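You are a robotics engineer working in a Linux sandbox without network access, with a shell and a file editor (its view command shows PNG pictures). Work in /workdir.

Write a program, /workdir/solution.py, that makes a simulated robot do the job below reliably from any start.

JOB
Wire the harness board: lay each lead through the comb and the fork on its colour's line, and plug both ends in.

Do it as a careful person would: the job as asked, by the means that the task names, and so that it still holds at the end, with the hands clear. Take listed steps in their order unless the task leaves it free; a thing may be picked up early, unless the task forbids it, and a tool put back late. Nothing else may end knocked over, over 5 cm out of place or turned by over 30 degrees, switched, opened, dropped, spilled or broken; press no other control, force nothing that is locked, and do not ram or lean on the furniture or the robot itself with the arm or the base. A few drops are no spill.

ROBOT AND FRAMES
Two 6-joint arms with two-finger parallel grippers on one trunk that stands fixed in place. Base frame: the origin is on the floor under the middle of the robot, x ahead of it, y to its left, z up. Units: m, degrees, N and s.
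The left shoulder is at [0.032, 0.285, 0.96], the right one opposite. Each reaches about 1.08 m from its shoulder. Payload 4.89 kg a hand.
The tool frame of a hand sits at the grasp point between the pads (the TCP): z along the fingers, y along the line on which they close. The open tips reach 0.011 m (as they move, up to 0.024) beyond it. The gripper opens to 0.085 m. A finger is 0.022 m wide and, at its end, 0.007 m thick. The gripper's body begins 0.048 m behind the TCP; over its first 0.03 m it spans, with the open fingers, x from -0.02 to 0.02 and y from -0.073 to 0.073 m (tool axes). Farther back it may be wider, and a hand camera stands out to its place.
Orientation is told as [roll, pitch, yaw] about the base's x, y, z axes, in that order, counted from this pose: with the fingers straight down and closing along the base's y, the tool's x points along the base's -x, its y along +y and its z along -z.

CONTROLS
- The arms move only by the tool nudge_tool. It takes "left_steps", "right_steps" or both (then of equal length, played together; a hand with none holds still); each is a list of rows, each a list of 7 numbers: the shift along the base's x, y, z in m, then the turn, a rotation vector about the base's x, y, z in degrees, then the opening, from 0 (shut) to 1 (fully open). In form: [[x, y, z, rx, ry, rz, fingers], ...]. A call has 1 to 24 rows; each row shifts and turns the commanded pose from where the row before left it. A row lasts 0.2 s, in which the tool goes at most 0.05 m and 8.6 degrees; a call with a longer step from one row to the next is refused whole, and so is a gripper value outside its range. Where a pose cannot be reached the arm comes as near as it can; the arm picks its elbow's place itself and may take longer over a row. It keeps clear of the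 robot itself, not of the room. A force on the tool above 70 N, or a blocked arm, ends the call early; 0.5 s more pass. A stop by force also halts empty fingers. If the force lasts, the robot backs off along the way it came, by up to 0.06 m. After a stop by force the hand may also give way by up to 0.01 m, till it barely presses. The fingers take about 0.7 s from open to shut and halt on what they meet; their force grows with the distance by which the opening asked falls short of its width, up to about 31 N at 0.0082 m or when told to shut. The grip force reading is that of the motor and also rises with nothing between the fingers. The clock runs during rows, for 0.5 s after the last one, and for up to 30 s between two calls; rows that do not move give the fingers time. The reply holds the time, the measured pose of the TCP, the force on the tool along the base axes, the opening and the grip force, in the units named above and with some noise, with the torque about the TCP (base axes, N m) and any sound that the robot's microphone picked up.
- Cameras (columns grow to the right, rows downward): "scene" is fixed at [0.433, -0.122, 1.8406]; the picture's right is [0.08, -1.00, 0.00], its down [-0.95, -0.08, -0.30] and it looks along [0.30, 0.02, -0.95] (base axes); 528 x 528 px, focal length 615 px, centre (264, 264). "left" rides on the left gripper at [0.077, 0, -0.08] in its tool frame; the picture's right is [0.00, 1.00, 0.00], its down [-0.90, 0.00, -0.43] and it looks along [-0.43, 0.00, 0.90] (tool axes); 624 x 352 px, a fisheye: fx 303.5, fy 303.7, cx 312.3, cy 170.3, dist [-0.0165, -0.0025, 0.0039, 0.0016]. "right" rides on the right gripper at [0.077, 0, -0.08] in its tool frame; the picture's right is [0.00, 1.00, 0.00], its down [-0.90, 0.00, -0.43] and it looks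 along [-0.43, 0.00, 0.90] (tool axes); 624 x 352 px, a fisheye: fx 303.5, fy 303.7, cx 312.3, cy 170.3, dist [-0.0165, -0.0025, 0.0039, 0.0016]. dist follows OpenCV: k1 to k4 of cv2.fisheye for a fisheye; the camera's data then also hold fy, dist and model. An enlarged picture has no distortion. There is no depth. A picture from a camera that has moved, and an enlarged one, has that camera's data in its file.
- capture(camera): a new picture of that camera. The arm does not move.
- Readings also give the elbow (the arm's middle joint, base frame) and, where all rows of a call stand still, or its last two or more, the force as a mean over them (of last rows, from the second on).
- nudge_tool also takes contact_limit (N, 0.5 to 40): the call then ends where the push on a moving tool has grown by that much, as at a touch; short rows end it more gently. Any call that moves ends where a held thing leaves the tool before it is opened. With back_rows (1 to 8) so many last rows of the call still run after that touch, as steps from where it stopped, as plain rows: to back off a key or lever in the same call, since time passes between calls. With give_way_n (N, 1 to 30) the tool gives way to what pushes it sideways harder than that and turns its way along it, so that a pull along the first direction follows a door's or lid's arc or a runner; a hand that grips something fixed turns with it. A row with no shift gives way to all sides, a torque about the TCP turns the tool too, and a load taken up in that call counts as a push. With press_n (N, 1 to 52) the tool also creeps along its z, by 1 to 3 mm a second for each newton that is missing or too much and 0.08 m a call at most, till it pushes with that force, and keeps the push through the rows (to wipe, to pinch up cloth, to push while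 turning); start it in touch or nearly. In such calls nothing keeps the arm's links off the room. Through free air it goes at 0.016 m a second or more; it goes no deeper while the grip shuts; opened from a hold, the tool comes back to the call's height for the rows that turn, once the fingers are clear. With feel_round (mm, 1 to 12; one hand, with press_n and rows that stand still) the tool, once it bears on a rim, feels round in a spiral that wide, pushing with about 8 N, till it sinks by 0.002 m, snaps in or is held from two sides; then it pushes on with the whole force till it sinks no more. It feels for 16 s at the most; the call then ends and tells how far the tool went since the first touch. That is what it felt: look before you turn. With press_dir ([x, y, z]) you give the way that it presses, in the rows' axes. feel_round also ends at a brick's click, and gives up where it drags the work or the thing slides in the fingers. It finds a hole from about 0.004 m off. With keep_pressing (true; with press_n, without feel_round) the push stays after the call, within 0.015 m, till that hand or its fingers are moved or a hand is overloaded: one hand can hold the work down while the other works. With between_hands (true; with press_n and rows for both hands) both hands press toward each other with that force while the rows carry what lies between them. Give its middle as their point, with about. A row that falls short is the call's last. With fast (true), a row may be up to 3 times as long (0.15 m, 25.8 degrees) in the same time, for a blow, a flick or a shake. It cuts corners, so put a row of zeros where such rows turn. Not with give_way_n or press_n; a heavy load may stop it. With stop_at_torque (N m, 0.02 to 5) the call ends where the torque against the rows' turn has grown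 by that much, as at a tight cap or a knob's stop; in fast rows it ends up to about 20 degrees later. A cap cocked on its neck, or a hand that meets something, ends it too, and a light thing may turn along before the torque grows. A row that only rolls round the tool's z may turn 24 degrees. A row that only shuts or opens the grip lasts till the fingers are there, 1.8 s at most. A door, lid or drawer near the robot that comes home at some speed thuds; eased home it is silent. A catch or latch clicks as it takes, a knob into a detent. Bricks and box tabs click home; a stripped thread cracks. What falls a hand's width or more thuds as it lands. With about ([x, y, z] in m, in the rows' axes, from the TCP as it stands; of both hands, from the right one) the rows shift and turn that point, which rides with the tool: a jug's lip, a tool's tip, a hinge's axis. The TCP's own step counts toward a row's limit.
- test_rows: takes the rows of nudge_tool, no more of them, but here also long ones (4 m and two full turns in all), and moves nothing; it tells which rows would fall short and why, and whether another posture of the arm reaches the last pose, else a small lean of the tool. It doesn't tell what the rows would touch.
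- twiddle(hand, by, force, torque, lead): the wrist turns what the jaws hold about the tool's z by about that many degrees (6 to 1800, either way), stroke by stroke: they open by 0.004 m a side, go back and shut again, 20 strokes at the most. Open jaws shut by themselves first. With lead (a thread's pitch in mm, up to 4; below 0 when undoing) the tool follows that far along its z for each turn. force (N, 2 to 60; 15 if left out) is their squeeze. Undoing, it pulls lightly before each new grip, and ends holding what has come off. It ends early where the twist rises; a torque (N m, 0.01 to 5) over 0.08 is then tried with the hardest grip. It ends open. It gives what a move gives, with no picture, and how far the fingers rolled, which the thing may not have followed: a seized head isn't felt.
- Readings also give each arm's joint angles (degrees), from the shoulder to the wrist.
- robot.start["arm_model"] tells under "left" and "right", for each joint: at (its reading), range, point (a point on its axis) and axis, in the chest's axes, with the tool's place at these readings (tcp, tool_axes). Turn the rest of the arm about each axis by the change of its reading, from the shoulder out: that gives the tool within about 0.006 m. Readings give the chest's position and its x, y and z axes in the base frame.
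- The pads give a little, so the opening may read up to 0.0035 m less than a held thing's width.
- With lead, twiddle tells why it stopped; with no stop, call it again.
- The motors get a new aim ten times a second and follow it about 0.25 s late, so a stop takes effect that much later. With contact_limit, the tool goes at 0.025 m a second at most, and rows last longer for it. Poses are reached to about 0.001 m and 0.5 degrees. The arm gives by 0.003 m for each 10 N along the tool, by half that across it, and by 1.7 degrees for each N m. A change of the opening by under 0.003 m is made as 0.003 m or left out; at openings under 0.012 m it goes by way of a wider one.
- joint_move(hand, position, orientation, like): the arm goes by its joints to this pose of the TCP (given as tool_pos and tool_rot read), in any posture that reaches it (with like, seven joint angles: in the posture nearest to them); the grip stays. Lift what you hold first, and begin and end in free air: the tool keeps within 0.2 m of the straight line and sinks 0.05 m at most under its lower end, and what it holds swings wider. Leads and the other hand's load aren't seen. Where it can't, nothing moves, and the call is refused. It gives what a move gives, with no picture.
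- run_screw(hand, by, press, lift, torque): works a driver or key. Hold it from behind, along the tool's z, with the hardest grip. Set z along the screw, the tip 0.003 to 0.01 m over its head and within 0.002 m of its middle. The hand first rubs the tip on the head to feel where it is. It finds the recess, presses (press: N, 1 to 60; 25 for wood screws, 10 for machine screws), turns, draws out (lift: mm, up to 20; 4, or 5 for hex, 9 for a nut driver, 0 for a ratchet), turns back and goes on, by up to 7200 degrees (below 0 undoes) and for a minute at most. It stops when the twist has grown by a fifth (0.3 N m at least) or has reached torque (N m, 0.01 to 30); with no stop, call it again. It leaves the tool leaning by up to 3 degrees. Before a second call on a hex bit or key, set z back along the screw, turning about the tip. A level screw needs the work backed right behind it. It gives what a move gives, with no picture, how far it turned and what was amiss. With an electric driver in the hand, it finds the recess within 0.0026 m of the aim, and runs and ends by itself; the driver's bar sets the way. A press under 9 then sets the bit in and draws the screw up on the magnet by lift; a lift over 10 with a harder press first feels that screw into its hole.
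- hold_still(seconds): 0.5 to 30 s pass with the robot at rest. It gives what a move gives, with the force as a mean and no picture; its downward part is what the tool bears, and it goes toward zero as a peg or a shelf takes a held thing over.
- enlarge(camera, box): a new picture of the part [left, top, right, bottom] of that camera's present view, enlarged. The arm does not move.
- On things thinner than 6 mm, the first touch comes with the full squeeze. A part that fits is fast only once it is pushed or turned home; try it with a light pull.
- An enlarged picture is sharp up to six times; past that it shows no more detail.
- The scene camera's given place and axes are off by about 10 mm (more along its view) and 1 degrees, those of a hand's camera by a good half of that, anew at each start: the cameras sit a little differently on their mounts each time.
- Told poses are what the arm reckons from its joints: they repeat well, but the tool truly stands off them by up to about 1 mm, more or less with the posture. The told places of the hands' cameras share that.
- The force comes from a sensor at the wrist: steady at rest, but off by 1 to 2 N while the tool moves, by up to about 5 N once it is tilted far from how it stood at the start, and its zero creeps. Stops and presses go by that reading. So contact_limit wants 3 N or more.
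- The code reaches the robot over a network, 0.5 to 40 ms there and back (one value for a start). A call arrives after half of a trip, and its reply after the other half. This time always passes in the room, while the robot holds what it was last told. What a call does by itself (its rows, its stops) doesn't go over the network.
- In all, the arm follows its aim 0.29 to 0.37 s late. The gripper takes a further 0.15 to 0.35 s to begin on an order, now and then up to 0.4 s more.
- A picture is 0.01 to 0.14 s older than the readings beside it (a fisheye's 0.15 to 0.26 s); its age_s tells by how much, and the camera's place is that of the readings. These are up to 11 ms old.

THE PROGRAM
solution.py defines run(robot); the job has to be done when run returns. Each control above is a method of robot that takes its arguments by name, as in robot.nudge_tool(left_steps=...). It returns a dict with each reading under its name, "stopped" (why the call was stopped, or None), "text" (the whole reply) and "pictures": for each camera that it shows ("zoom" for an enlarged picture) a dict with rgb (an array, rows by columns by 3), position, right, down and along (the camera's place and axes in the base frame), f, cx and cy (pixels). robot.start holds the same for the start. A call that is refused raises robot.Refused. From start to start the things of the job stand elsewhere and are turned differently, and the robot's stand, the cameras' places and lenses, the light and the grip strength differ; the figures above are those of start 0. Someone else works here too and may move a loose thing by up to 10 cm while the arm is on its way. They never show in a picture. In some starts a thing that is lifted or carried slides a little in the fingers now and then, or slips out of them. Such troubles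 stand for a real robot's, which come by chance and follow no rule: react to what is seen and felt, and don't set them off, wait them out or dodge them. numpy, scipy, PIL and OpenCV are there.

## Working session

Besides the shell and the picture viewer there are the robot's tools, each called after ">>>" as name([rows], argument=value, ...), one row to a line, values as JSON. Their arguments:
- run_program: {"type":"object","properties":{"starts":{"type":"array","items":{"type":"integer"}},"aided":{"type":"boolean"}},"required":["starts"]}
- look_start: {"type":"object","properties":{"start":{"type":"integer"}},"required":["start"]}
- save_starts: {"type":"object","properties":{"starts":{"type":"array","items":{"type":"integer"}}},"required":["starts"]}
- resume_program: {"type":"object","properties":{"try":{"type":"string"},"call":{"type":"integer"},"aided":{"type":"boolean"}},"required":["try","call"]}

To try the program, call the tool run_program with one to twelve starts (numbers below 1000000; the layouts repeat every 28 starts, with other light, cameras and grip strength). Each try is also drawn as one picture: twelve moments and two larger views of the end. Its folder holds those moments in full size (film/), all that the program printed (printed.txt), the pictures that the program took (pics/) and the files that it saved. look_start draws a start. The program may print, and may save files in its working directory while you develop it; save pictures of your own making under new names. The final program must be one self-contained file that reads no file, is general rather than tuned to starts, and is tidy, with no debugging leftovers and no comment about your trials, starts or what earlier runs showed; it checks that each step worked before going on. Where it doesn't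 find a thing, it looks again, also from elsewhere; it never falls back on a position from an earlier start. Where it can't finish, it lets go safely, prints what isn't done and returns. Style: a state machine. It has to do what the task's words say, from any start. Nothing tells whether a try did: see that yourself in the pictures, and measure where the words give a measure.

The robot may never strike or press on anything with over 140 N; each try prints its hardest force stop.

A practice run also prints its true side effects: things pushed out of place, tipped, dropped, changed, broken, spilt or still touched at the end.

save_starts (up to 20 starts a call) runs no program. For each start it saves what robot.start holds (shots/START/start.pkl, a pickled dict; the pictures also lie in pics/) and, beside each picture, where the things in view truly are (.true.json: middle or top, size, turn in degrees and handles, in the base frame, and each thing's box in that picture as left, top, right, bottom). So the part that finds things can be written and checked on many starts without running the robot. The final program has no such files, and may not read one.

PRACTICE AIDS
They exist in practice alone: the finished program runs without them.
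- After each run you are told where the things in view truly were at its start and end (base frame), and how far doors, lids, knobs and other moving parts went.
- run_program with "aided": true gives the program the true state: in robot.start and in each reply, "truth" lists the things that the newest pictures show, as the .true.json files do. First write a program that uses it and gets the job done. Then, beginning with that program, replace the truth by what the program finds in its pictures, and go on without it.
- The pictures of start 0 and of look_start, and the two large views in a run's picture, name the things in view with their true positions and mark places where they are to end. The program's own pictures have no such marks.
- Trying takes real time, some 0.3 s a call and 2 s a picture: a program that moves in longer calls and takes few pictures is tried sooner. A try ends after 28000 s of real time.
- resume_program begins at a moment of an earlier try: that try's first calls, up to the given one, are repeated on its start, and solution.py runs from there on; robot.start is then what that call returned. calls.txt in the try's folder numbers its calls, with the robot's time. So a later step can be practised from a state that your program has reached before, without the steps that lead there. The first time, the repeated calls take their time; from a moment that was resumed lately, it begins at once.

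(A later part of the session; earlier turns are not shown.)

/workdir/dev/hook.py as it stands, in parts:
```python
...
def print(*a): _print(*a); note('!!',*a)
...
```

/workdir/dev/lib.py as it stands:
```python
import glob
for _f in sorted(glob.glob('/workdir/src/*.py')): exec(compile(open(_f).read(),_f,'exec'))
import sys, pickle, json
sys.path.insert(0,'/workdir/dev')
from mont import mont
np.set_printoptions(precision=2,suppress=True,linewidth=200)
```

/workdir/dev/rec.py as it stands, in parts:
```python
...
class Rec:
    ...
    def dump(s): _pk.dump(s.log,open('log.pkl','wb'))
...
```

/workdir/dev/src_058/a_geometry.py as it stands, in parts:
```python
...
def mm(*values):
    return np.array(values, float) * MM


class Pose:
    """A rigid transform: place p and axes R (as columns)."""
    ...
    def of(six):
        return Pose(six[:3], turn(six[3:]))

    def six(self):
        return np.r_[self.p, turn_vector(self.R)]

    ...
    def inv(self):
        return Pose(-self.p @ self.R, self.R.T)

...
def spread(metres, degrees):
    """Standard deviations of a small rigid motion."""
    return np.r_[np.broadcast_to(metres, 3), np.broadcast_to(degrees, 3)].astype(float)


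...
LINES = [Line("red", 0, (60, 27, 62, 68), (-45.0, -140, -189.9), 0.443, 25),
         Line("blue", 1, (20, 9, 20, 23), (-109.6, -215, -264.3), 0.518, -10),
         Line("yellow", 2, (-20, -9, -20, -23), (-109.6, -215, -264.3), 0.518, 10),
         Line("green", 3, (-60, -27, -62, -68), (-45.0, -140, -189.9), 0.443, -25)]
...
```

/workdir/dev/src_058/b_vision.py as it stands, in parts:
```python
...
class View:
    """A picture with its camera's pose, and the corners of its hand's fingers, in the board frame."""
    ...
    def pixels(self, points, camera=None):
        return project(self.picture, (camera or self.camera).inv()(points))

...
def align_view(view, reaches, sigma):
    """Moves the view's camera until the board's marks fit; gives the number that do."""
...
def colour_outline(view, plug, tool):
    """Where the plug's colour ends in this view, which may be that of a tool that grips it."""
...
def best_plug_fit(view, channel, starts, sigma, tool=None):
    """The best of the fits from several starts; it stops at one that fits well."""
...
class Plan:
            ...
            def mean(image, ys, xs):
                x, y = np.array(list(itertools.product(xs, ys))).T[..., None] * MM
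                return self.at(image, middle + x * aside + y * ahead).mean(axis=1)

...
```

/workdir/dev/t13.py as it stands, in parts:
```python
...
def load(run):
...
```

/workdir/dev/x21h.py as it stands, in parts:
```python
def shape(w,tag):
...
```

View /workdir/view/a.png

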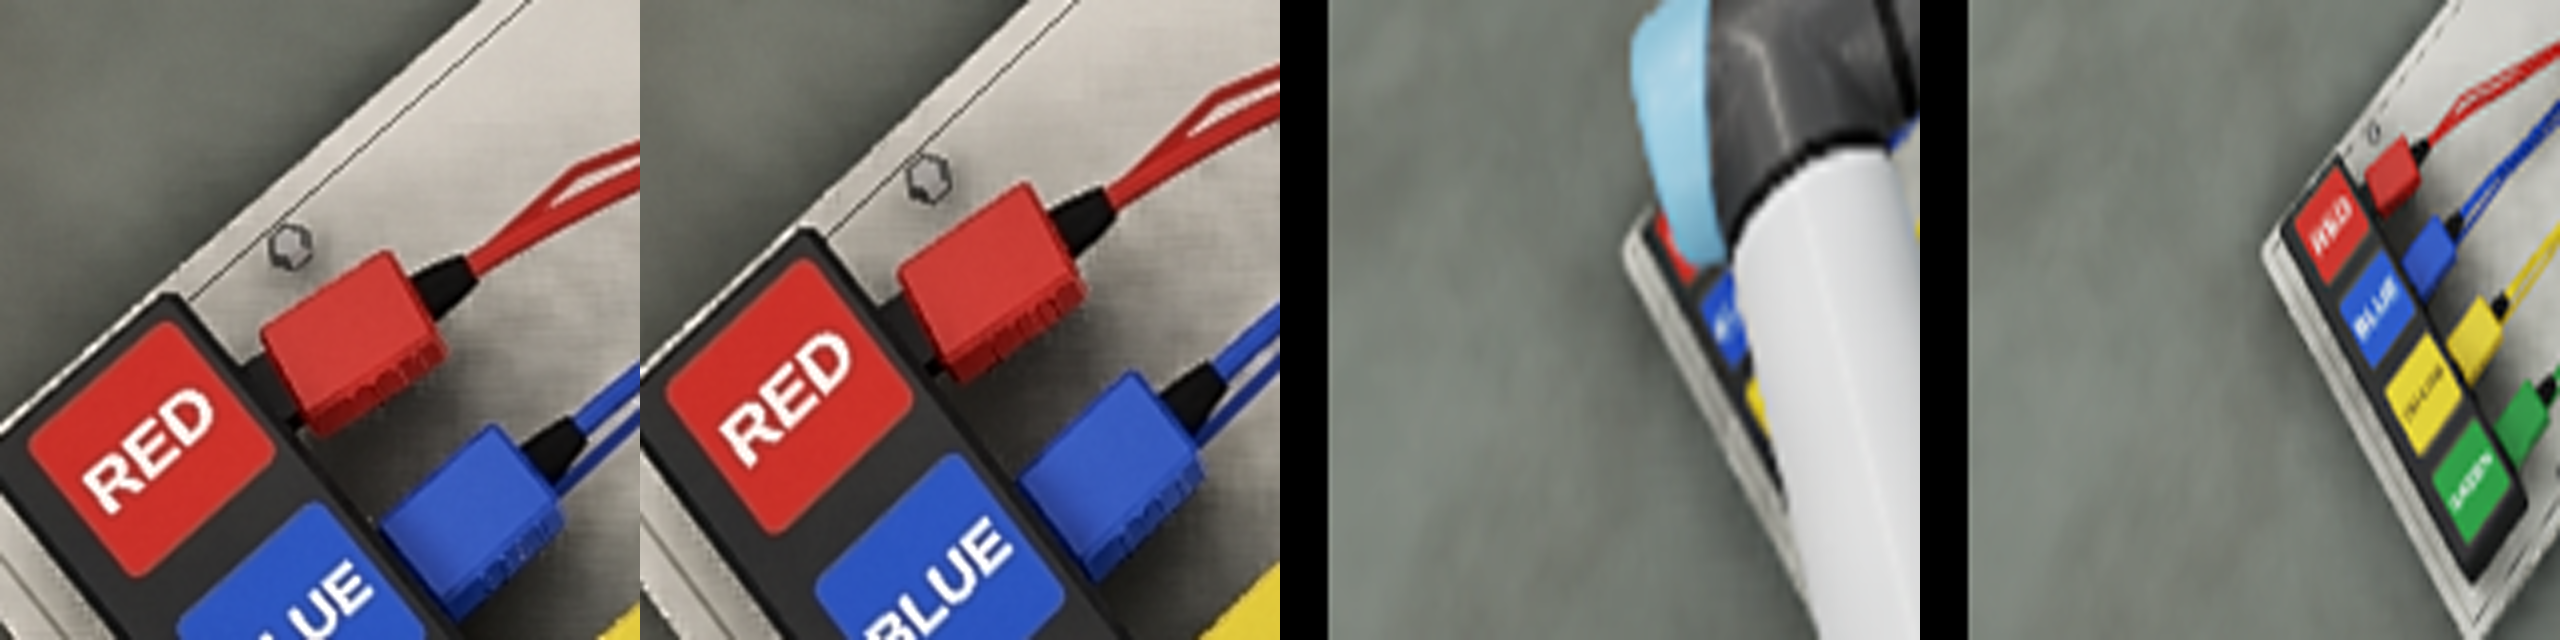

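```bash
cd /workdir; cat > dev/t71.py <<'E'
exec(open('/workdir/dev/t15.py').read())
import sys, pickle as _pk, glob, time
from multiprocessing import Pool
def vload(t): return View(t[0],Pose.of(t[1]),t[2])
def job(d):
    out=[]
    fs=sorted(glob.glob(d+'/log/s*.pkl')); fs=[f for f in fs if 'start.pkl' not in f]
    seen=set()
    for f in fs:
        name,st,rg,sf=_pk.load(open(f,'rb'))
        b=[v for k,v in st[1] if k[1]=='bench'][0]
        if b[0]!='B' or b[1][0][0] in seen: continue
        seen.add(b[1][0][0])
        files,seated=b[1]
        if not any(seated.values()): continue
        views=[vload(_pk.load(open(x,'rb'))[1]) for x in files[-9:]]
        for line in LINES:
            for end in seated[line.name]:
                seat=line.seat(end)
                view = min(views, key=lambda view: np.abs(view.pixels(seat.p) / view.rgb.shape[1::-1] - 0.5).max())
                t=time.time()
                plug,share=best_plug_fit(view,line.channel,[seat],spread(mm(2,4,0.3),(1,1,6)))
                s=(seat.inv()@plug).six()*[1e3,1e3,1e3,1,1,1]
                out.append((d[-12:],f[-8:-4],line.name,end,s,share,time.time()-t))
    return out
if __name__=='__main__':
    ds=sorted(glob.glob('/workdir/runs/05[789]_*'))
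    with Pool(4) as p: res=sum(p.map(job,ds),[])
    _pk.dump(res,open('/workdir/dev/t71.pkl','wb'))
    np.set_printoptions(precision=2,suppress=True,linewidth=200)
    for line in LINES:
        for end in ('junction','holder'):
            r=[x for x in res if x[2]==line.name and x[3]==end]
            S=np.array([np.r_[x[4],x[5]] for x in r])
            print(line.name,end,len(r),'mean',S.mean(0),'\n     min',S.min(0),'\n     max',S.max(0))
    print(np.mean([x[6] for x in res]))
    for x in sorted(res,key=lambda x:x[4][1])[:8]: print(x)
    for x in sorted(res,key=lambda x:x[5])[:8]: print(x)
E
nproc; time python3 dev/t71.py
```

```text
2
red junction 88 mean [-0.51  0.15 -0.01  0.17 -0.01 -1.18  0.95] 
     min [-3.48 -3.54 -0.03 -0.82 -0.85 -9.38  0.55] 
     max [0.14 1.01 0.01 0.95 0.49 0.06 1.  ]
red holder 88 mean [ 0.13 -0.3  -0.    0.18  0.05 -0.15  0.71] 
     min [-0.44 -3.86 -0.02 -0.14 -0.25 -1.59  0.56] 
     max [0.9  1.13 0.   0.47 0.45 1.27 0.77]
blue junction 97 mean [-0.23  0.12 -0.    0.09  0.15 -0.78  0.96] 
     min [-0.62 -0.34 -0.02 -0.82 -0.75 -2.26  0.56] 
     max [0.29 1.1  0.02 1.02 0.54 1.49 1.  ]
blue holder 97 mean [ 0.32  0.31 -0.    0.16  0.    0.87  0.72] 
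     min [-0.21 -4.31 -0.02 -0.13 -0.41 -1.14  0.54] 
     max [0.98 1.48 0.01 0.45 0.69 3.13 0.78]
yellow junction 177 mean [-0.    0.13 -0.    0.16  0.11 -0.2   0.96] 
     min [-0.31 -0.42 -0.02 -0.97 -0.44 -1.96  0.62] 
     max [0.37 1.01 0.02 1.16 0.59 0.92 1.  ]
yellow holder 177 mean [-0.09  0.09 -0.    0.19  0.08  0.3   0.71] 
     min [-0.67 -3.93 -0.01 -0.12 -0.46 -1.41  0.53] 
     max [0.88 1.28 0.   0.45 1.27 2.04 0.78]
green junction 241 mean [ 0.17  0.2  -0.01  0.14 -0.05  0.23  0.95] 
     min [-0.22 -0.32 -0.02 -1.2  -0.81 -1.43  0.61] 
     max [0.56 0.84 0.02 1.   0.54 1.7  1.  ]
green holder 240 mean [ 0.04 -0.27 -0.01  0.21  0.39  0.39  0.69] 
     min [-0.65 -3.28 -0.02 -0.12 -0.39 -2.73  0.52] 
     max [0.62 1.19 0.   0.53 1.35 2.7  0.78]
0.027000655178212526
('057_start112', 's282', 'blue', 'holder', array([ 0.87, -4.31, -0.02,  0.12, -0.03,  0.66]), 0.7090909090909091, 0.03447127342224121)
('057_start112', 's210', 'yellow', 'holder', array([ 0.05, -3.93, -0.01,  0.29,  0.05,  1.15]), 0.7142857142857143, 0.03632664680480957)
('057_start112', 's282', 'yellow', 'holder', array([-0.1 , -3.92, -0.01,  0.25,  0.05,  0.96]), 0.7142857142857143, 0.03281855583190918)
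('057_start112', 's282', 'red', 'holder', array([ 0.9 , -3.86, -0.02,  0.18,  0.1 ,  0.32]), 0.7115384615384616, 0.03603506088256836)
('057_start112', 's140', 'red', 'holder', array([ 0.87, -3.85, -0.02,  0.18,  0.09,  0.56]), 0.6923076923076923, 0.03367352485656738)
('057_start112', 's210', 'red', 'holder', array([ 0.89, -3.82, -0.02,  0.19,  0.09,  0.58]), 0.6923076923076923, 0.03889584541320801)
('059_start227', 's591', 'red', 'junction', array([-3.48, -3.54, -0.03,  0.2 ,  0.05, -9.38]), 1.0, 0.018894672393798828)
('057_start112', 's210', 'green', 'holder', array([-0.19, -3.28, -0.01,  0.2 ,  0.09,  1.43]), 0.7272727272727273, 0.03764510154724121)
('058_start132', 's246', 'green', 'holder', array([ 0.19, -0.24, -0.  ,  0.2 , -0.14, -0.4 ]), 0.5178571428571429, 0.04990553855895996)
('058_start132', 's178', 'yellow', 'holder', array([ 0.  ,  0.06, -0.  ,  0.25, -0.07,  0.33]), 0.5272727272727272, 0.04166841506958008)
('058_start132', 's246', 'yellow', 'holder', array([-0.02,  0.06, -0.  ,  0.26, -0.07,  0.48]), 0.5272727272727272, 0.03989362716674805)
('058_start132', 's268', 'yellow', 'holder', array([ 0.06,  0.08, -0.  ,  0.27, -0.08,  0.16]), 0.5272727272727272, 0.04690814018249512)
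('058_start132', 's334', 'yellow', 'holder', array([ 0.02,  0.02, -0.  ,  0.24, -0.06,  0.21]), 0.5272727272727272, 0.03982281684875488)
('058_start132', 's126', 'green', 'holder', array([ 0.23, -0.28, -0.  ,  0.19, -0.13, -0.44]), 0.5357142857142857, 0.039754629135131836)
('058_start132', 's178', 'green', 'holder', array([ 0.19, -0.32, -0.  ,  0.18, -0.14, -0.25]), 0.5357142857142857, 0.04618096351623535)
('058_start132', 's334', 'blue', 'holder', array([ 0.4 ,  0.84,  0.  ,  0.09, -0.02,  1.67]), 0.5357142857142857, 0.044458866119384766)
real	0m41.862s
user	1m17.969s
sys	0m3.508s
```

```bash
cd /workdir; cat > dev/t72.py <<'E'
exec(open('/workdir/dev/t15.py').read())
import sys, pickle as _pk, glob, time
def vload(t): return View(t[0],Pose.of(t[1]),t[2])
np.set_printoptions(precision=2,suppress=True,linewidth=200)
res=_pk.load(open('/workdir/dev/t71.pkl','rb'))
for x in res:
    if x[0]=='057_start112': print(x[1:6])
ims=[]
for d,s in (('057_start112','s282'),('058_start132','s334')):
    name,st,rg,sf=_pk.load(open('/workdir/runs/%s/log/%s.pkl'%(d,s),'rb'))
    files,seated=[v for k,v in st[1] if k[1]=='bench'][0][1]
    views=[vload(_pk.load(open(x,'rb'))[1]) for x in files[-9:]]
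    for line in LINES[:3]:
        seat=line.seat('holder')
        view = min(views, key=lambda view: np.abs(view.pixels(seat.p) / view.rgb.shape[1::-1] - 0.5).max())
        plug,share=best_plug_fit(view,line.channel,[seat],spread(mm(2,4,0.3),(1,1,6)))
        x,y=view.pixels(seat.p).astype(int); im=cv2.resize(view.rgb[y-64:y+64,x-64:x+64],None,fx=5,fy=5,interpolation=cv2.INTER_CUBIC)
        for P,c in ((seat,(255,255,255)),(plug,(255,0,255))):
            pts,_=colour_outline(view,P,None)
            for u,v in (view.pixels(P(pts))-(x-64,y-64)+0.5)*5: cv2.circle(im,(int(u),int(v)),2,c,-1)
        ims.append(im)
cv2.imwrite('/workdir/view/a.png',np.vstack([np.hstack(ims[:3]),np.hstack(ims[3:])])[...,::-1])
E
python3 dev/t72.py
```

```text
('s076', 'green', 'holder', array([-0.19, -3.26, -0.01,  0.17,  0.07,  1.3 ]), 0.7454545454545455)
('s076', 'green', 'junction', array([-0.09,  0.04, -0.01,  0.09, -0.32,  1.24]), 0.7608695652173914)
('s140', 'red', 'holder', array([ 0.87, -3.85, -0.02,  0.18,  0.09,  0.56]), 0.6923076923076923)
('s140', 'red', 'junction', array([-0.84,  0.59, -0.01,  0.16, -0.17, -0.84]), 0.7291666666666666)
('s140', 'green', 'holder', array([-0.2 , -3.27, -0.01,  0.2 ,  0.09,  1.26]), 0.7272727272727273)
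('s140', 'green', 'junction', array([-0.11,  0.04, -0.01,  0.1 , -0.31,  1.55]), 0.7608695652173914)
('s210', 'red', 'holder', array([ 0.89, -3.82, -0.02,  0.19,  0.09,  0.58]), 0.6923076923076923)
('s210', 'red', 'junction', array([-0.85,  0.58, -0.01,  0.16, -0.16, -0.77]), 0.7291666666666666)
('s210', 'yellow', 'holder', array([ 0.05, -3.93, -0.01,  0.29,  0.05,  1.15]), 0.7142857142857143)
('s210', 'yellow', 'junction', array([-0.24,  0.31, -0.  ,  0.15,  0.02,  0.45]), 0.7083333333333334)
('s210', 'green', 'holder', array([-0.19, -3.28, -0.01,  0.2 ,  0.09,  1.43]), 0.7272727272727273)
('s210', 'green', 'junction', array([-0.01,  0.05, -0.  ,  0.08, -0.12,  1.12]), 0.7608695652173914)
('s282', 'red', 'holder', array([ 0.9 , -3.86, -0.02,  0.18,  0.1 ,  0.32]), 0.7115384615384616)
('s282', 'red', 'junction', array([-0.9 ,  0.56, -0.01,  0.16, -0.07, -0.43]), 0.7291666666666666)
('s282', 'blue', 'holder', array([ 0.87, -4.31, -0.02,  0.12, -0.03,  0.66]), 0.7090909090909091)
('s282', 'blue', 'junction', array([ 0.06,  0.24, -0.  ,  0.12,  0.02,  1.49]), 0.7083333333333334)
('s282', 'yellow', 'holder', array([-0.1 , -3.92, -0.01,  0.25,  0.05,  0.96]), 0.7142857142857143)
('s282', 'yellow', 'junction', array([-0.12,  0.29, -0.  ,  0.14,  0.17,  0.69]), 0.7083333333333334)
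('s282', 'green', 'holder', array([ 0.05, -3.28, -0.01,  0.32, -0.01,  1.53]), 0.7454545454545455)
('s282', 'green', 'junction', array([-0.01,  0.03, -0.  ,  0.09, -0.14,  1.33]), 0.7391304347826086)
```

View /workdir/view/a.png

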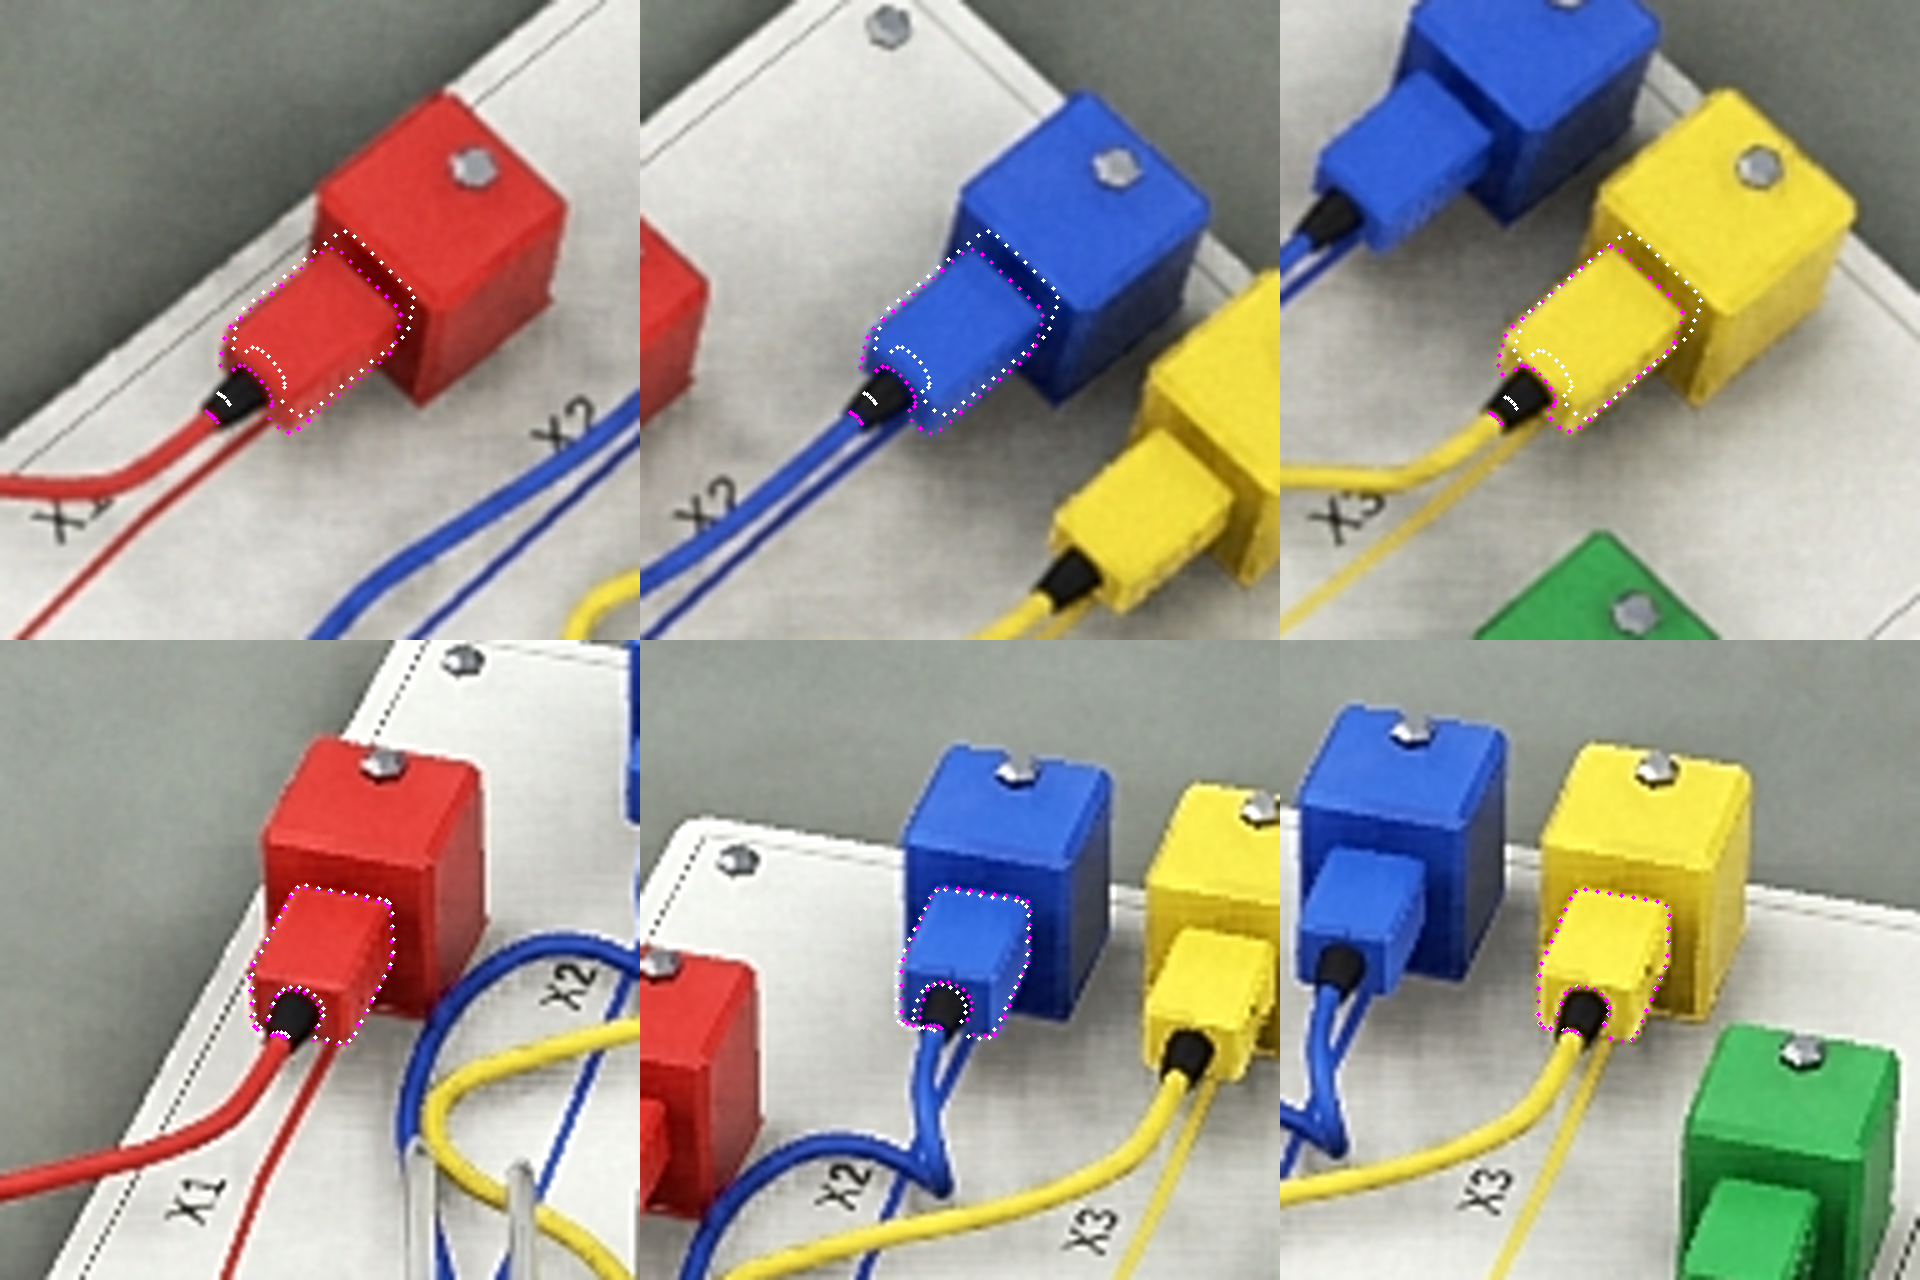

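```bash
cd /workdir; python3 - <<'E'
s=open('dev/t71.py').read()
s=s.replace("                t=time.time()\n","                t=time.time(); view=View(view.picture,view.camera); good=align_view(view,mm(6,3,1.5,0.8),spread(0.01,0.5))\n").replace("share,time.time()-t))","share,time.time()-t,good))").replace("Pool(4)","Pool(2)")
s+="    print('good',np.percentile([x[7] for x in res],[0,1,5,50]))\n    for x in sorted(res,key=lambda x:-np.hypot(*x[4][:2]))[:8]: print(x)\n"
open('dev/t71.py','w').write(s)
E
time python3 dev/t71.py
```

```text
red junction 88 mean [-0.53  0.14 -0.01  0.19 -0.01 -1.26  0.93] 
     min [-3.43 -3.48 -0.03 -0.44 -0.81 -9.41  0.55] 
     max [ 0.05  1.05  0.01  1.    0.49 -0.11  1.  ]
red holder 88 mean [ 0.13 -0.22 -0.    0.18  0.05 -0.15  0.71] 
     min [-0.43 -3.08 -0.02 -0.16 -0.24 -1.6   0.56] 
     max [0.59 4.43 0.   0.47 0.45 1.21 0.77]
blue junction 97 mean [-0.24  0.09 -0.    0.09  0.15 -0.83  0.96] 
     min [-0.64 -0.46 -0.03 -0.81 -0.71 -2.36  0.57] 
     max [0.23 0.93 0.02 1.09 0.56 1.53 1.  ]
blue holder 97 mean [ 0.32  0.29 -0.    0.14  0.02  0.87  0.72] 
     min [-0.31 -0.68 -0.01 -0.13 -0.29 -1.18  0.53] 
     max [1.   4.98 0.01 0.43 0.7  3.11 0.78]
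yellow junction 177 mean [-0.01  0.08 -0.    0.18  0.11 -0.22  0.95] 
     min [-0.32 -0.49 -0.02 -0.96 -0.57 -2.    0.62] 
     max [0.38 0.96 0.02 1.15 0.6  0.69 1.  ]
yellow holder 177 mean [-0.1   0.17 -0.    0.18  0.1   0.31  0.71] 
     min [-0.54 -0.71 -0.01 -0.13 -0.3  -1.39  0.53] 
     max [0.81 4.83 0.01 0.45 1.32 2.06 0.78]
green junction 241 mean [ 0.16  0.14 -0.01  0.13 -0.04  0.22  0.95] 
     min [-0.28 -0.35 -0.03 -1.21 -0.81 -1.58  0.61] 
     max [0.55 0.95 0.02 1.09 0.54 1.68 1.  ]
green holder 240 mean [ 0.05 -0.2  -0.01  0.21  0.41  0.39  0.69] 
     min [-0.59 -1.17 -0.02 -0.12 -0.38 -2.69  0.52] 
     max [0.51 4.23 0.   0.53 1.43 2.77 0.78]
0.05101882748584035
('059_start227', 's591', 'red', 'junction', array([-3.43, -3.48, -0.03,  0.19,  0.03, -9.41]), 1.0, 0.04413914680480957, 58)
('059_start138', 's289', 'red', 'holder', array([ 0.24, -3.08, -0.  ,  0.15,  0.25, -0.93]), 0.7391304347826086, 0.04176449775695801, 28)
('059_start138', 's226', 'red', 'holder', array([ 0.11, -2.53, -0.01,  0.15,  0.44, -0.83]), 0.7446808510638298, 0.04312753677368164, 33)
('059_start139', 's269', 'red', 'holder', array([ 0.35, -2.25, -0.01,  0.22, -0.03, -0.01]), 0.7543859649122807, 0.047088623046875, 46)
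('059_start139', 's194', 'red', 'holder', array([ 0.31, -1.47, -0.01,  0.2 ,  0.01,  0.21]), 0.7368421052631579, 0.048614501953125, 59)
('058_start132', 's334', 'red', 'holder', array([-0.07, -1.25, -0.01,  0.15,  0.  , -0.41]), 0.5555555555555556, 0.05402112007141113, 264)
('057_start116', 's274', 'red', 'holder', array([ 0.26, -1.22, -0.01,  0.21,  0.  ,  0.34]), 0.7368421052631579, 0.05364084243774414, 111)
('057_start112', 's282', 'red', 'holder', array([ 0.17, -1.18, -0.01,  0.17,  0.05,  0.36]), 0.6981132075471698, 0.05550432205200195, 224)
('058_start132', 's246', 'green', 'holder', array([ 0.2 , -0.52, -0.  ,  0.2 , -0.15, -0.38]), 0.5178571428571429, 0.057015419006347656, 327)
('058_start132', 's178', 'yellow', 'holder', array([ 0.07, -0.13, -0.  ,  0.25, -0.07,  0.34]), 0.5272727272727272, 0.05703425407409668, 373)
('058_start132', 's246', 'yellow', 'holder', array([ 0.02, -0.29, -0.  ,  0.26, -0.07,  0.43]), 0.5272727272727272, 0.05664658546447754, 327)
('058_start132', 's268', 'yellow', 'holder', array([ 0.08, -0.29, -0.  ,  0.27, -0.07,  0.15]), 0.5272727272727272, 0.05392265319824219, 329)
('058_start132', 's334', 'blue', 'holder', array([ 0.43,  0.21, -0.  ,  0.09, -0.02,  1.66]), 0.5272727272727272, 0.053022146224975586, 264)
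('058_start132', 's334', 'yellow', 'holder', array([-0.14, -0.57, -0.  ,  0.28, -0.08,  0.87]), 0.5272727272727272, 0.053533077239990234, 264)
('058_start132', 's126', 'green', 'holder', array([ 0.28, -0.51, -0.  ,  0.19, -0.12, -0.43]), 0.5357142857142857, 0.057836294174194336, 424)
('058_start132', 's178', 'green', 'holder', array([ 0.24, -0.57, -0.  ,  0.19, -0.13, -0.23]), 0.5357142857142857, 0.056899070739746094, 373)
good [  0.    35.12  58.   138.  ]
('057_start118', 's346', 'blue', 'holder', array([ 0.04,  4.98,  0.01,  0.43, -0.1 ,  1.22]), 0.7413793103448276, 0.0522763729095459, 60)
('059_start227', 's591', 'red', 'junction', array([-3.43, -3.48, -0.03,  0.19,  0.03, -9.41]), 1.0, 0.04413914680480957, 58)
('057_start118', 's346', 'yellow', 'holder', array([-0.15,  4.83,  0.01,  0.39, -0.12,  0.66]), 0.7457627118644068, 0.05086922645568848, 60)
('058_start127', 's259', 'yellow', 'holder', array([0.08, 4.74, 0.01, 0.33, 0.07, 0.72]), 0.711864406779661, 0.05037975311279297, 25)
('059_start255', 's572', 'blue', 'holder', array([ 0.02,  4.48,  0.  ,  0.38, -0.04,  0.46]), 0.75, 0.04913783073425293, 61)
('059_start255', 's572', 'yellow', 'holder', array([-0.33,  4.45,  0.  ,  0.31,  0.07,  1.09]), 0.7377049180327869, 0.05021810531616211, 61)
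('s/059_start3', 's507', 'red', 'holder', array([ 0.16,  4.43, -0.02,  0.16, -0.05, -0.44]), 0.625, 0.05119752883911133, 90)
('057_start118', 's346', 'green', 'holder', array([0.17, 4.23, 0.  , 0.47, 0.15, 1.33]), 0.6666666666666666, 0.051590919494628906, 60)
real	1m6.560s
user	1m55.048s
sys	0m2.550s
```

```bash
cd /workdir; cat dev/t65.py; grep -n "CHART_\|^FINGERTIP\|^FULL_GAP\|^BOARD_HALF\|^BODY_HALF" src/a_geometry.py; for s in 3 31 227 255 283 229 257 285; do echo "#### $s"; grep -A7 "draw_out" runs/059_start$s/out.txt | cut -c1-210 | head -30; done
```

```text
exec(open('/workdir/dev/t15.py').read())
for run,n in (('055_start3',278),('055_start3',297),('055_start3',341),('055_start227',267),('055_start227',286),('055_start31',311),('055_start3',524)):
    w=state(run,n); hand=w.bench.snag(w.line,True)
    plug=w.loose[hand]; room=w.room(hand); far=w.room(OTHER[hand],with_chart=False)
    stops=far.chart_holds([w.bench.chart],hand,HOLDING_HOOKS)
    print(run,n,hand,(plug.p*1e3).round(),round(bearing(plug.R[:,1])),'corner',(w.bench.chart(SIDE[hand]*CHART_HALF*EY)*1e3).round(),'stop',stops and (stops[0].p*1e3).round(),stops and yaw_and_lean(stops[0].R))
    if not stops: continue
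    fence = KDTree(stops[0](hand_points(FULL_GAP)))
    holds=[t for t in collars(plug) if room.allows(t,COLLAR_GAP)]
    print('   holds',len(holds), 'plan',bool(room.draw(plug,stops[0])))
    res=collections.Counter()
    best=[]
    for lean, tool, x in itertools.product((0, 12, 24), holds, BOARD_HALF[0] + mm(10, 20, 32)):
        way=room.way_out(tool,lean,x)
        f=[fence.query(p(hand_points(COLLAR_GAP)))[0].min() for p in way]; a=[room.allows(p,COLLAR_GAP) for p in way]
        best.append((min(f),int(np.argmin(f)),a.count(False),a.index(False) if False in a else -1,lean,round(x*1e3),round(yaw_and_lean(tool.R)[0])))
    best.sort(reverse=True); print('   ',[(round(b[0]*1e3,1),)+b[1:] for b in best[:6]])
    print('   ',[(round(b[0]*1e3,1),)+b[1:] for b in best if b[2]==0][:6])
121:BOARD_HALF = mm(95, 309.3)
129:BODY_HALF = mm(9, 13, 7)
133:FULL_GAP = 85 * MM
134:FINGERTIP = 24 * MM
136:CHART_HALF, CHART_LEAN, CHART_MIDDLE = 210 * MM, 26.0, mm(70, 0, 0)
#### 3
== n283 t428 draw_out red
       mv n284 l [123.2 133.6  30. ] err [ 0.6 -0.2  0.9] F [-0.2  0.8  0.6] gap 15.2
     n285 stopped in row 7 (left hand): the force on the tool changed by as much as was asked; the c | None
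       mv n285 l [123.1 125.1  13.9] err [-0.2  0.3  0.4] F [-0.1  1.4  1. ] gap 15.2
       mv n286 l [123.1 125.1  14. ] err [-0.   0.   0.1] F [0.  1.4 0.6] gap 6.4
       mv n287 l [123.4 126.   24.2] err [ 0.2  0.7 -0.2] F [ 0.3  1.3 -0.1] gap 6.4
       mv n288 r [95.9 59.4 99. ] err [-0.4  0.7  0.4] F [ 0.3  0.2 -1.2] gap 85.1
       mv n289 r [136.7  49.5  41.7] err [ 1.  -1.2  0.5] F [ 1.4  0.2 -1. ] gap 85.1
--
== n356 t537 draw_out red
       mv n357 l [129.  292.   28.9] err [ 0.1  0.3 -0.1] F [-0.2 -0.2  0. ] gap 14.7
     n358 stopped in row 6 (left hand): the force on the tool changed by as much as was asked; the c | None
       mv n358 l [128.8 292.1  11.6] err [-0.1  0.4  0.6] F [ 0.1 -0.   1.1] gap 14.7
       mv n359 l [128.8 292.1  11.7] err [-0.   0.   0.1] F [0.1 0.2 1.1] gap 8.3
       mv n360 l [129.4 291.7  22.1] err [ 0.5 -0.   0.1] F [-0.6  0.3 -0.1] gap 8.3
       mv n361 r [94.3 66.9 98.4] err [-0.9 -0.2 -0.2] F [ 1.3 -0.1 -1.1] gap 85.1
       mv n362 r [132.9  55.   40.8] err [-0.7 -0.9 -0.4] F [ 0.9 -0.2 -1.1] gap 85.1
#### 31
== n286 t447 draw_out red
       mv n287 l [117.9 126.3  29.8] err [-0.4 -0.6  0.6] F [-0.7  0.8 -0.4] gap 15.2
     n288 stopped in row 7 (left hand): the force on the tool changed by as much as was asked; the c | None
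       mv n288 l [119.4 119.3  15.8] err [0.3 1.4 2.2] F [-0.6  0.7  0.7] gap 15.2
       mv n289 l [119.4 119.4  15.8] err [0.  0.1 0. ] F [-0.7  1.6 -0.7] gap 6.9
       mv n290 l [119.  117.5  24.2] err [-0.  -0.9 -0.3] F [-0.2  1.9  0.5] gap 6.9
       mv n291 r [93.6 52.6 99.7] err [-1.4  0.9  1.1] F [ 0.7  1.  -0.2] gap 85.1
       mv n292 r [135.3  45.   41.1] err [ 0.8  0.4 -0.2] F [ 0.9  1.5 -0.7] gap 85.1
--
== n330 t529 draw_out red
       mv n331 l [122.  260.4  29.1] err [ 0.5 -0.3  0.1] F [-0.2  0.7 -0.3] gap 15.2
     n332 stopped in row 7 (left hand): the force on the tool changed by as much as was asked; the c | None
       mv n332 l [121.1 260.3  14.5] err [-0.4 -0.4  3.5] F [1.9 0.5 0.6] gap 14.9
       mv n333 l [121.  260.3  14.8] err [-0.1  0.   0.3] F [0.  0.6 0.3] gap 7.9
       mv n334 l [121.3 260.5  21.8] err [-0.2 -0.2 -0.2] F [-0.3  0.4 -0.1] gap 7.9
       mv n335 r [90.9 48.2 98. ] err [-0.5  1.  -0.6] F [ 0.4  0.3 -0.4] gap 84.8
     n336 stopped in row 20 (right hand): the force on the tool changed by as much as was asked; the | None
--
== n354 t560 draw_out red
       mv n355 l [121.5 261.4  28.8] err [ 0.4 -0.  -0.2] F [-0.1  0.7  0.3] gap 14.9
     n356 stopped in row 6 (left hand): the force on the tool changed by as much as was asked; the c | None
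       mv n356 l [121.1 261.7  14. ] err [-0.   0.3  3. ] F [3.  0.2 0.5] gap 13.9
       mv n357 l [120.6 261.6  14.6] err [-0.5 -0.1  0.6] F [0.  0.6 0.1] gap 8.3
       mv n358 l [121.2 259.9  21.8] err [ 0.1 -1.5 -0.2] F [-0.5  0.5 -0.9] gap 8.3
       mv n359 r [105.5  60.9  99.1] err [-1.4  1.2  0.5] F [ 0.6  1.4 -0.1] gap 85.1
       mv n360 r [146.9  50.7  40.9] err [ 0.7 -0.5 -0.4] F [ 0.5  0.7 -0.1] gap 85.1
#### 227
== n286 t437 draw_out red
       mv n287 l [111.3 132.9  32.1] err [-0.2 -0.1  0.5] F [-0.7  0.9  0.3] gap 15.2
       mv n288 l [116.3 124.8  16.9] err [-0.2  0.5  0.3] F [-0.8  0.8 -0.1] gap 15.2
       mv n289 l [116.4 124.8  16.9] err [ 0.1 -0.  -0. ] F [-0.9  1.2 -0.4] gap 7.4
       mv n290 l [116.1 124.1  26.4] err [-0.1 -0.7 -1. ] F [-1.3  1.6 -0.4] gap 7.4
      TEXT clock: 451.1
left_tool_pos: [0.9445, 0.0783, 0.7681]
left_tool_rot: [-17.6, 40.9, 85.7]
--
== n306 t465 draw_out red
       mv n307 l [121.  137.6  30.8] err [-0.4  0.7  0.1] F [-0.9  0.7  0.5] gap 14.8
       mv n308 l [122.2 128.2  15.8] err [0.8 0.5 0.5] F [-0.9  0.9  1.5] gap 14.8
       mv n309 l [122.2 128.5  14.8] err [ 0.   0.3 -1. ] F [-0.9  0.8  1.3] gap 7.0
       mv n310 l [120.9 127.9  26.7] err [-0.5 -0.3  0.5] F [-1.6  0.3 -0.2] gap 7.0
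       mv n311 r [99.  60.2 98.2] err [ 0.1  0.5 -0.4] F [ 0.4  0.8 -1.1] gap 85.0
       mv n312 r [136.8  49.6  40.6] err [-1.3 -2.  -0.6] F [ 0.1  0.3 -0.5] gap 85.0
       mv n313 l [121.5 136.5  25.8] err [ 0.1 -1.7 -0.4] F [-0.5 -3.2 -0.3] gap 7.0
--
== n357 t552 draw_out red
       mv n358 l [125.7 408.5  29.2] err [ 0.7 -0.8  0.2] F [-0.1  1.   1. ] gap 14.8
     n359 stopped in row 7 (left hand): the force on the tool changed by as much as was asked; the c | None
       mv n359 l [124.9 409.1  12. ] err [-0.1 -0.2  1. ] F [-0.7  1.2  0.8] gap 14.8
       mv n360 l [124.9 409.1  12. ] err [0. 0. 0.] F [-0.7  1.   0.5] gap 8.6
       mv n361 l [125.2 410.2  21.7] err [ 0.2  0.9 -0.3] F [0.2 0.9 0.2] gap 8.6
       mv n362 r [100.1  64.2  98.1] err [ 0.8  0.5 -0.5] F [-0.3  0.2 -0.8] gap 84.6
       mv n363 r [135.7  49.8  39.8] err [-1.2 -0.1 -1.4] F [ 0.4  0.2 -0.7] gap 84.6
#### 255
== n296 t456 draw_out red
       mv n297 l [122.6 125.9  29.9] err [-0.8 -0.1  0.8] F [0.3 0.4 0.8] gap 15.1
     n298 stopped in row 7 (left hand): the force on the tool changed by as much as was asked; the c | None
       mv n298 l [124.7 117.6  14.3] err [0.5 0.5 0.8] F [1.  0.7 2.1] gap 15.1
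       mv n299 l [124.7 117.7  14.3] err [ 0.   0.1 -0. ] F [0.1 1.2 0.8] gap 6.7
       mv n300 l [123.6 118.   25.2] err [-0.5  0.4  0.8] F [1.6 2.3 2.9] gap 6.7
       mv n301 r [104.5  48.6  98.2] err [-0.9  0.7 -0.4] F [ 0.2 -0.   0.1] gap 85.3
       mv n302 r [145.5  41.2  40.5] err [ 0.5  0.3 -0.7] F [-0.6  0.7 -0. ] gap 85.3
--
== n350 t547 draw_out red
       mv n351 l [125.5 396.6  29. ] err [-0.8  0.2  0. ] F [-0.3  0.5 -0.6] gap 14.9
       mv n352 l [126.2 396.4  11.7] err [-0.1  0.   0.7] F [-1.6  0.2  2.3] gap 15.1
       mv n353 l [126.1 396.4  11.8] err [-0.1  0.   0.1] F [-0.6  0.   2.5] gap 8.1
       mv n354 l [126.5 396.4  21.1] err [ 0.2  0.  -0.9] F [-0.8 -0.5 -0.3] gap 8.1
       mv n355 r [107.   59.7  99. ] err [-0.8  0.9  0.4] F [0.1 0.3 0.1] gap 85.3
       mv n356 r [145.7  45.2  41.6] err [-0.1 -0.6  0.4] F [ 0.1  0.2 -0.2] gap 85.3
       mv n357 l [125.9 406.7  22. ] err [-0.4  0.3  0. ] F [-0.8 -0.4 -0.6] gap 8.1
#### 283
== n327 t506 draw_out red
       mv n328 l [116.  139.7  32.1] err [-0.1 -0.4  0.5] F [-0.7 -0.5  0.4] gap 15.2
       mv n329 l [121.  131.9  16.9] err [0.1 0.5 0.3] F [-1.1  0.8  1. ] gap 15.2
       mv n330 l [121.3 131.7  15.9] err [ 0.3 -0.2 -1. ] F [-0.5  0.2  0.2] gap 7.2
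       mv n331 l [120.  132.1  28.8] err [-0.7  0.2  1.4] F [-0.6  0.1 -0.1] gap 7.2
      TEXT clock: 519.8
left_tool_pos: [0.9477, 0.0855, 0.7677]
left_tool_rot: [-17.3, 41.1, 85.7]
--
== n347 t533 draw_out red
       mv n348 l [119.2 142.2  30. ] err [-0.1  0.3  0.8] F [-0.6 -0.4  0.4] gap 14.9
     n349 stopped in row 7 (left hand): the force on the tool changed by as much as was asked; the c | None
       mv n349 l [121.1 132.3  14.6] err [ 0.4 -0.7  1. ] F [-0.7 -0.4  1.3] gap 14.9
       mv n350 l [120.4 133.8  14.5] err [-0.7  1.5 -0.1] F [-0.5 -0.7 -0.3] gap 6.8
       mv n351 l [120.8 133.4  24.3] err [ 0.2 -0.1 -0.1] F [-1.2 -0.4 -0.4] gap 6.8
       mv n352 r [101.2  68.1  98.2] err [ 0.1  0.  -0.4] F [ 0.1 -2.6  0.4] gap 85.3
       mv n353 r [139.5  58.   41.3] err [-0.8 -1.6  0. ] F [ 0.1 -2.5 -0.2] gap 85.3
--
== n414 t650 draw_out red
       mv n415 l [124.6 407.5  28.8] err [-0.6 -0.2 -0.2] F [ 0.2  0.7 -0.2] gap 15.2
       mv n416 l [125.7 407.2  12.5] err [ 0.5 -0.5  1.5] F [0.  0.4 3.1] gap 15.2
       mv n417 l [125.8 407.3  12.4] err [ 0.1  0.1 -0.1] F [0.7 0.8 2.8] gap 8.0
       mv n418 l [125.  408.3  20.9] err [-0.2  0.6 -1.1] F [ 0.5  0.5 -0.3] gap 8.0
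       mv n419 r [94.3 79.  83.2] err [-0.2  0.9 -0.4] F [ 0.1 -2.5 -0.1] gap 85.3
       mv n420 r [132.6  61.4  24.8] err [ 1.1 -1.2 -1.5] F [-0.9 -2.6  0.2] gap 85.3
       mv n421 l [125.1 418.3  22. ] err [-0.1  0.6 -0. ] F [0.  0.5 0.1] gap 8.0
#### 229
== n227 t318 draw_out blue
       mv n228 r [ 161.9 -172.7   31.1] err [0.2 0.  0.8] F [-0.2  0.2 -0.3] gap 14.9
     n229 stopped in row 7 (right hand): the force on the tool changed by as much as was asked; the  | None
       mv n229 r [ 161.4 -166.9   14.3] err [ 0.5 -0.3  0.9] F [-0.5 -0.2  0.6] gap 14.9
       mv n230 r [ 161.4 -166.9   14.4] err [-0.  -0.   0.1] F [-0.2 -0.1  0.4] gap 7.7
       mv n231 r [ 160.7 -166.9   23.8] err [-0.2  0.  -0.5] F [-0.4  0.7 -0.5] gap 7.7
       mv n232 l [ 98.  -66.   83.9] err [0.2 0.4 0.3] F [-1.7 -0.8  1.1] gap 85.2
       mv n233 l [138.7 -61.1  26. ] err [ 1.   0.7 -0.2] F [-1.7 -1.1  1.1] gap 85.2
#### 257
== n222 t303 draw_out blue
       mv n223 r [ 165.9 -170.9   30.9] err [-0.1  0.4  0.5] F [-0.9 -1.5  1.6] gap 15.2
     n224 stopped in row 7 (right hand): the force on the tool changed by as much as was asked; the  | None
       mv n224 r [ 164.4 -166.8   16.2] err [-0.3 -1.5  2.7] F [-0.9 -1.4  2.8] gap 15.2
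       mv n225 r [ 164.4 -166.8   16.2] err [0. 0. 0.] F [-1.1 -1.5  2.5] gap 8.0
       mv n226 r [ 165.6 -165.8   23.4] err [ 0.8 -0.2 -1. ] F [-0.9 -1.8  1.3] gap 8.0
       mv n227 l [ 97.6 -68.4  83.6] err [ 0.9 -1.4 -0. ] F [0.6 2.4 0.5] gap 85.3
       mv n228 l [136.1 -62.9  25.4] err [-0.5 -0.3 -0.9] F [0.6 2.9 0.6] gap 85.3
#### 285
== n220 t314 draw_out blue
       mv n221 r [ 161.2 -170.    30.7] err [ 0.5 -0.5  0.3] F [-0.6 -1.2  0.4] gap 15.2
     n222 stopped in row 7 (right hand): the force on the tool changed by as much as was asked; the  | None
       mv n222 r [ 159.9 -165.1   15.9] err [ 0.2 -1.6  2.4] F [-0.  -0.9  1.4] gap 15.2
       mv n223 r [ 159.9 -165.1   16. ] err [ 0.  -0.   0.1] F [-0.2 -0.9  0.3] gap 8.2
       mv n224 r [ 159.1 -164.1   24.1] err [-0.6 -0.3 -0.3] F [ 0.5 -1.1 -0.2] gap 8.2
       mv n225 l [ 95.3 -65.5  83.8] err [-0.9 -1.2  0.2] F [-1.2  0.2 -1. ] gap 85.0
       mv n226 l [136.8 -60.8  25. ] err [ 0.7 -1.  -1.3] F [-1.5  0.5 -0.3] gap 85.0
```

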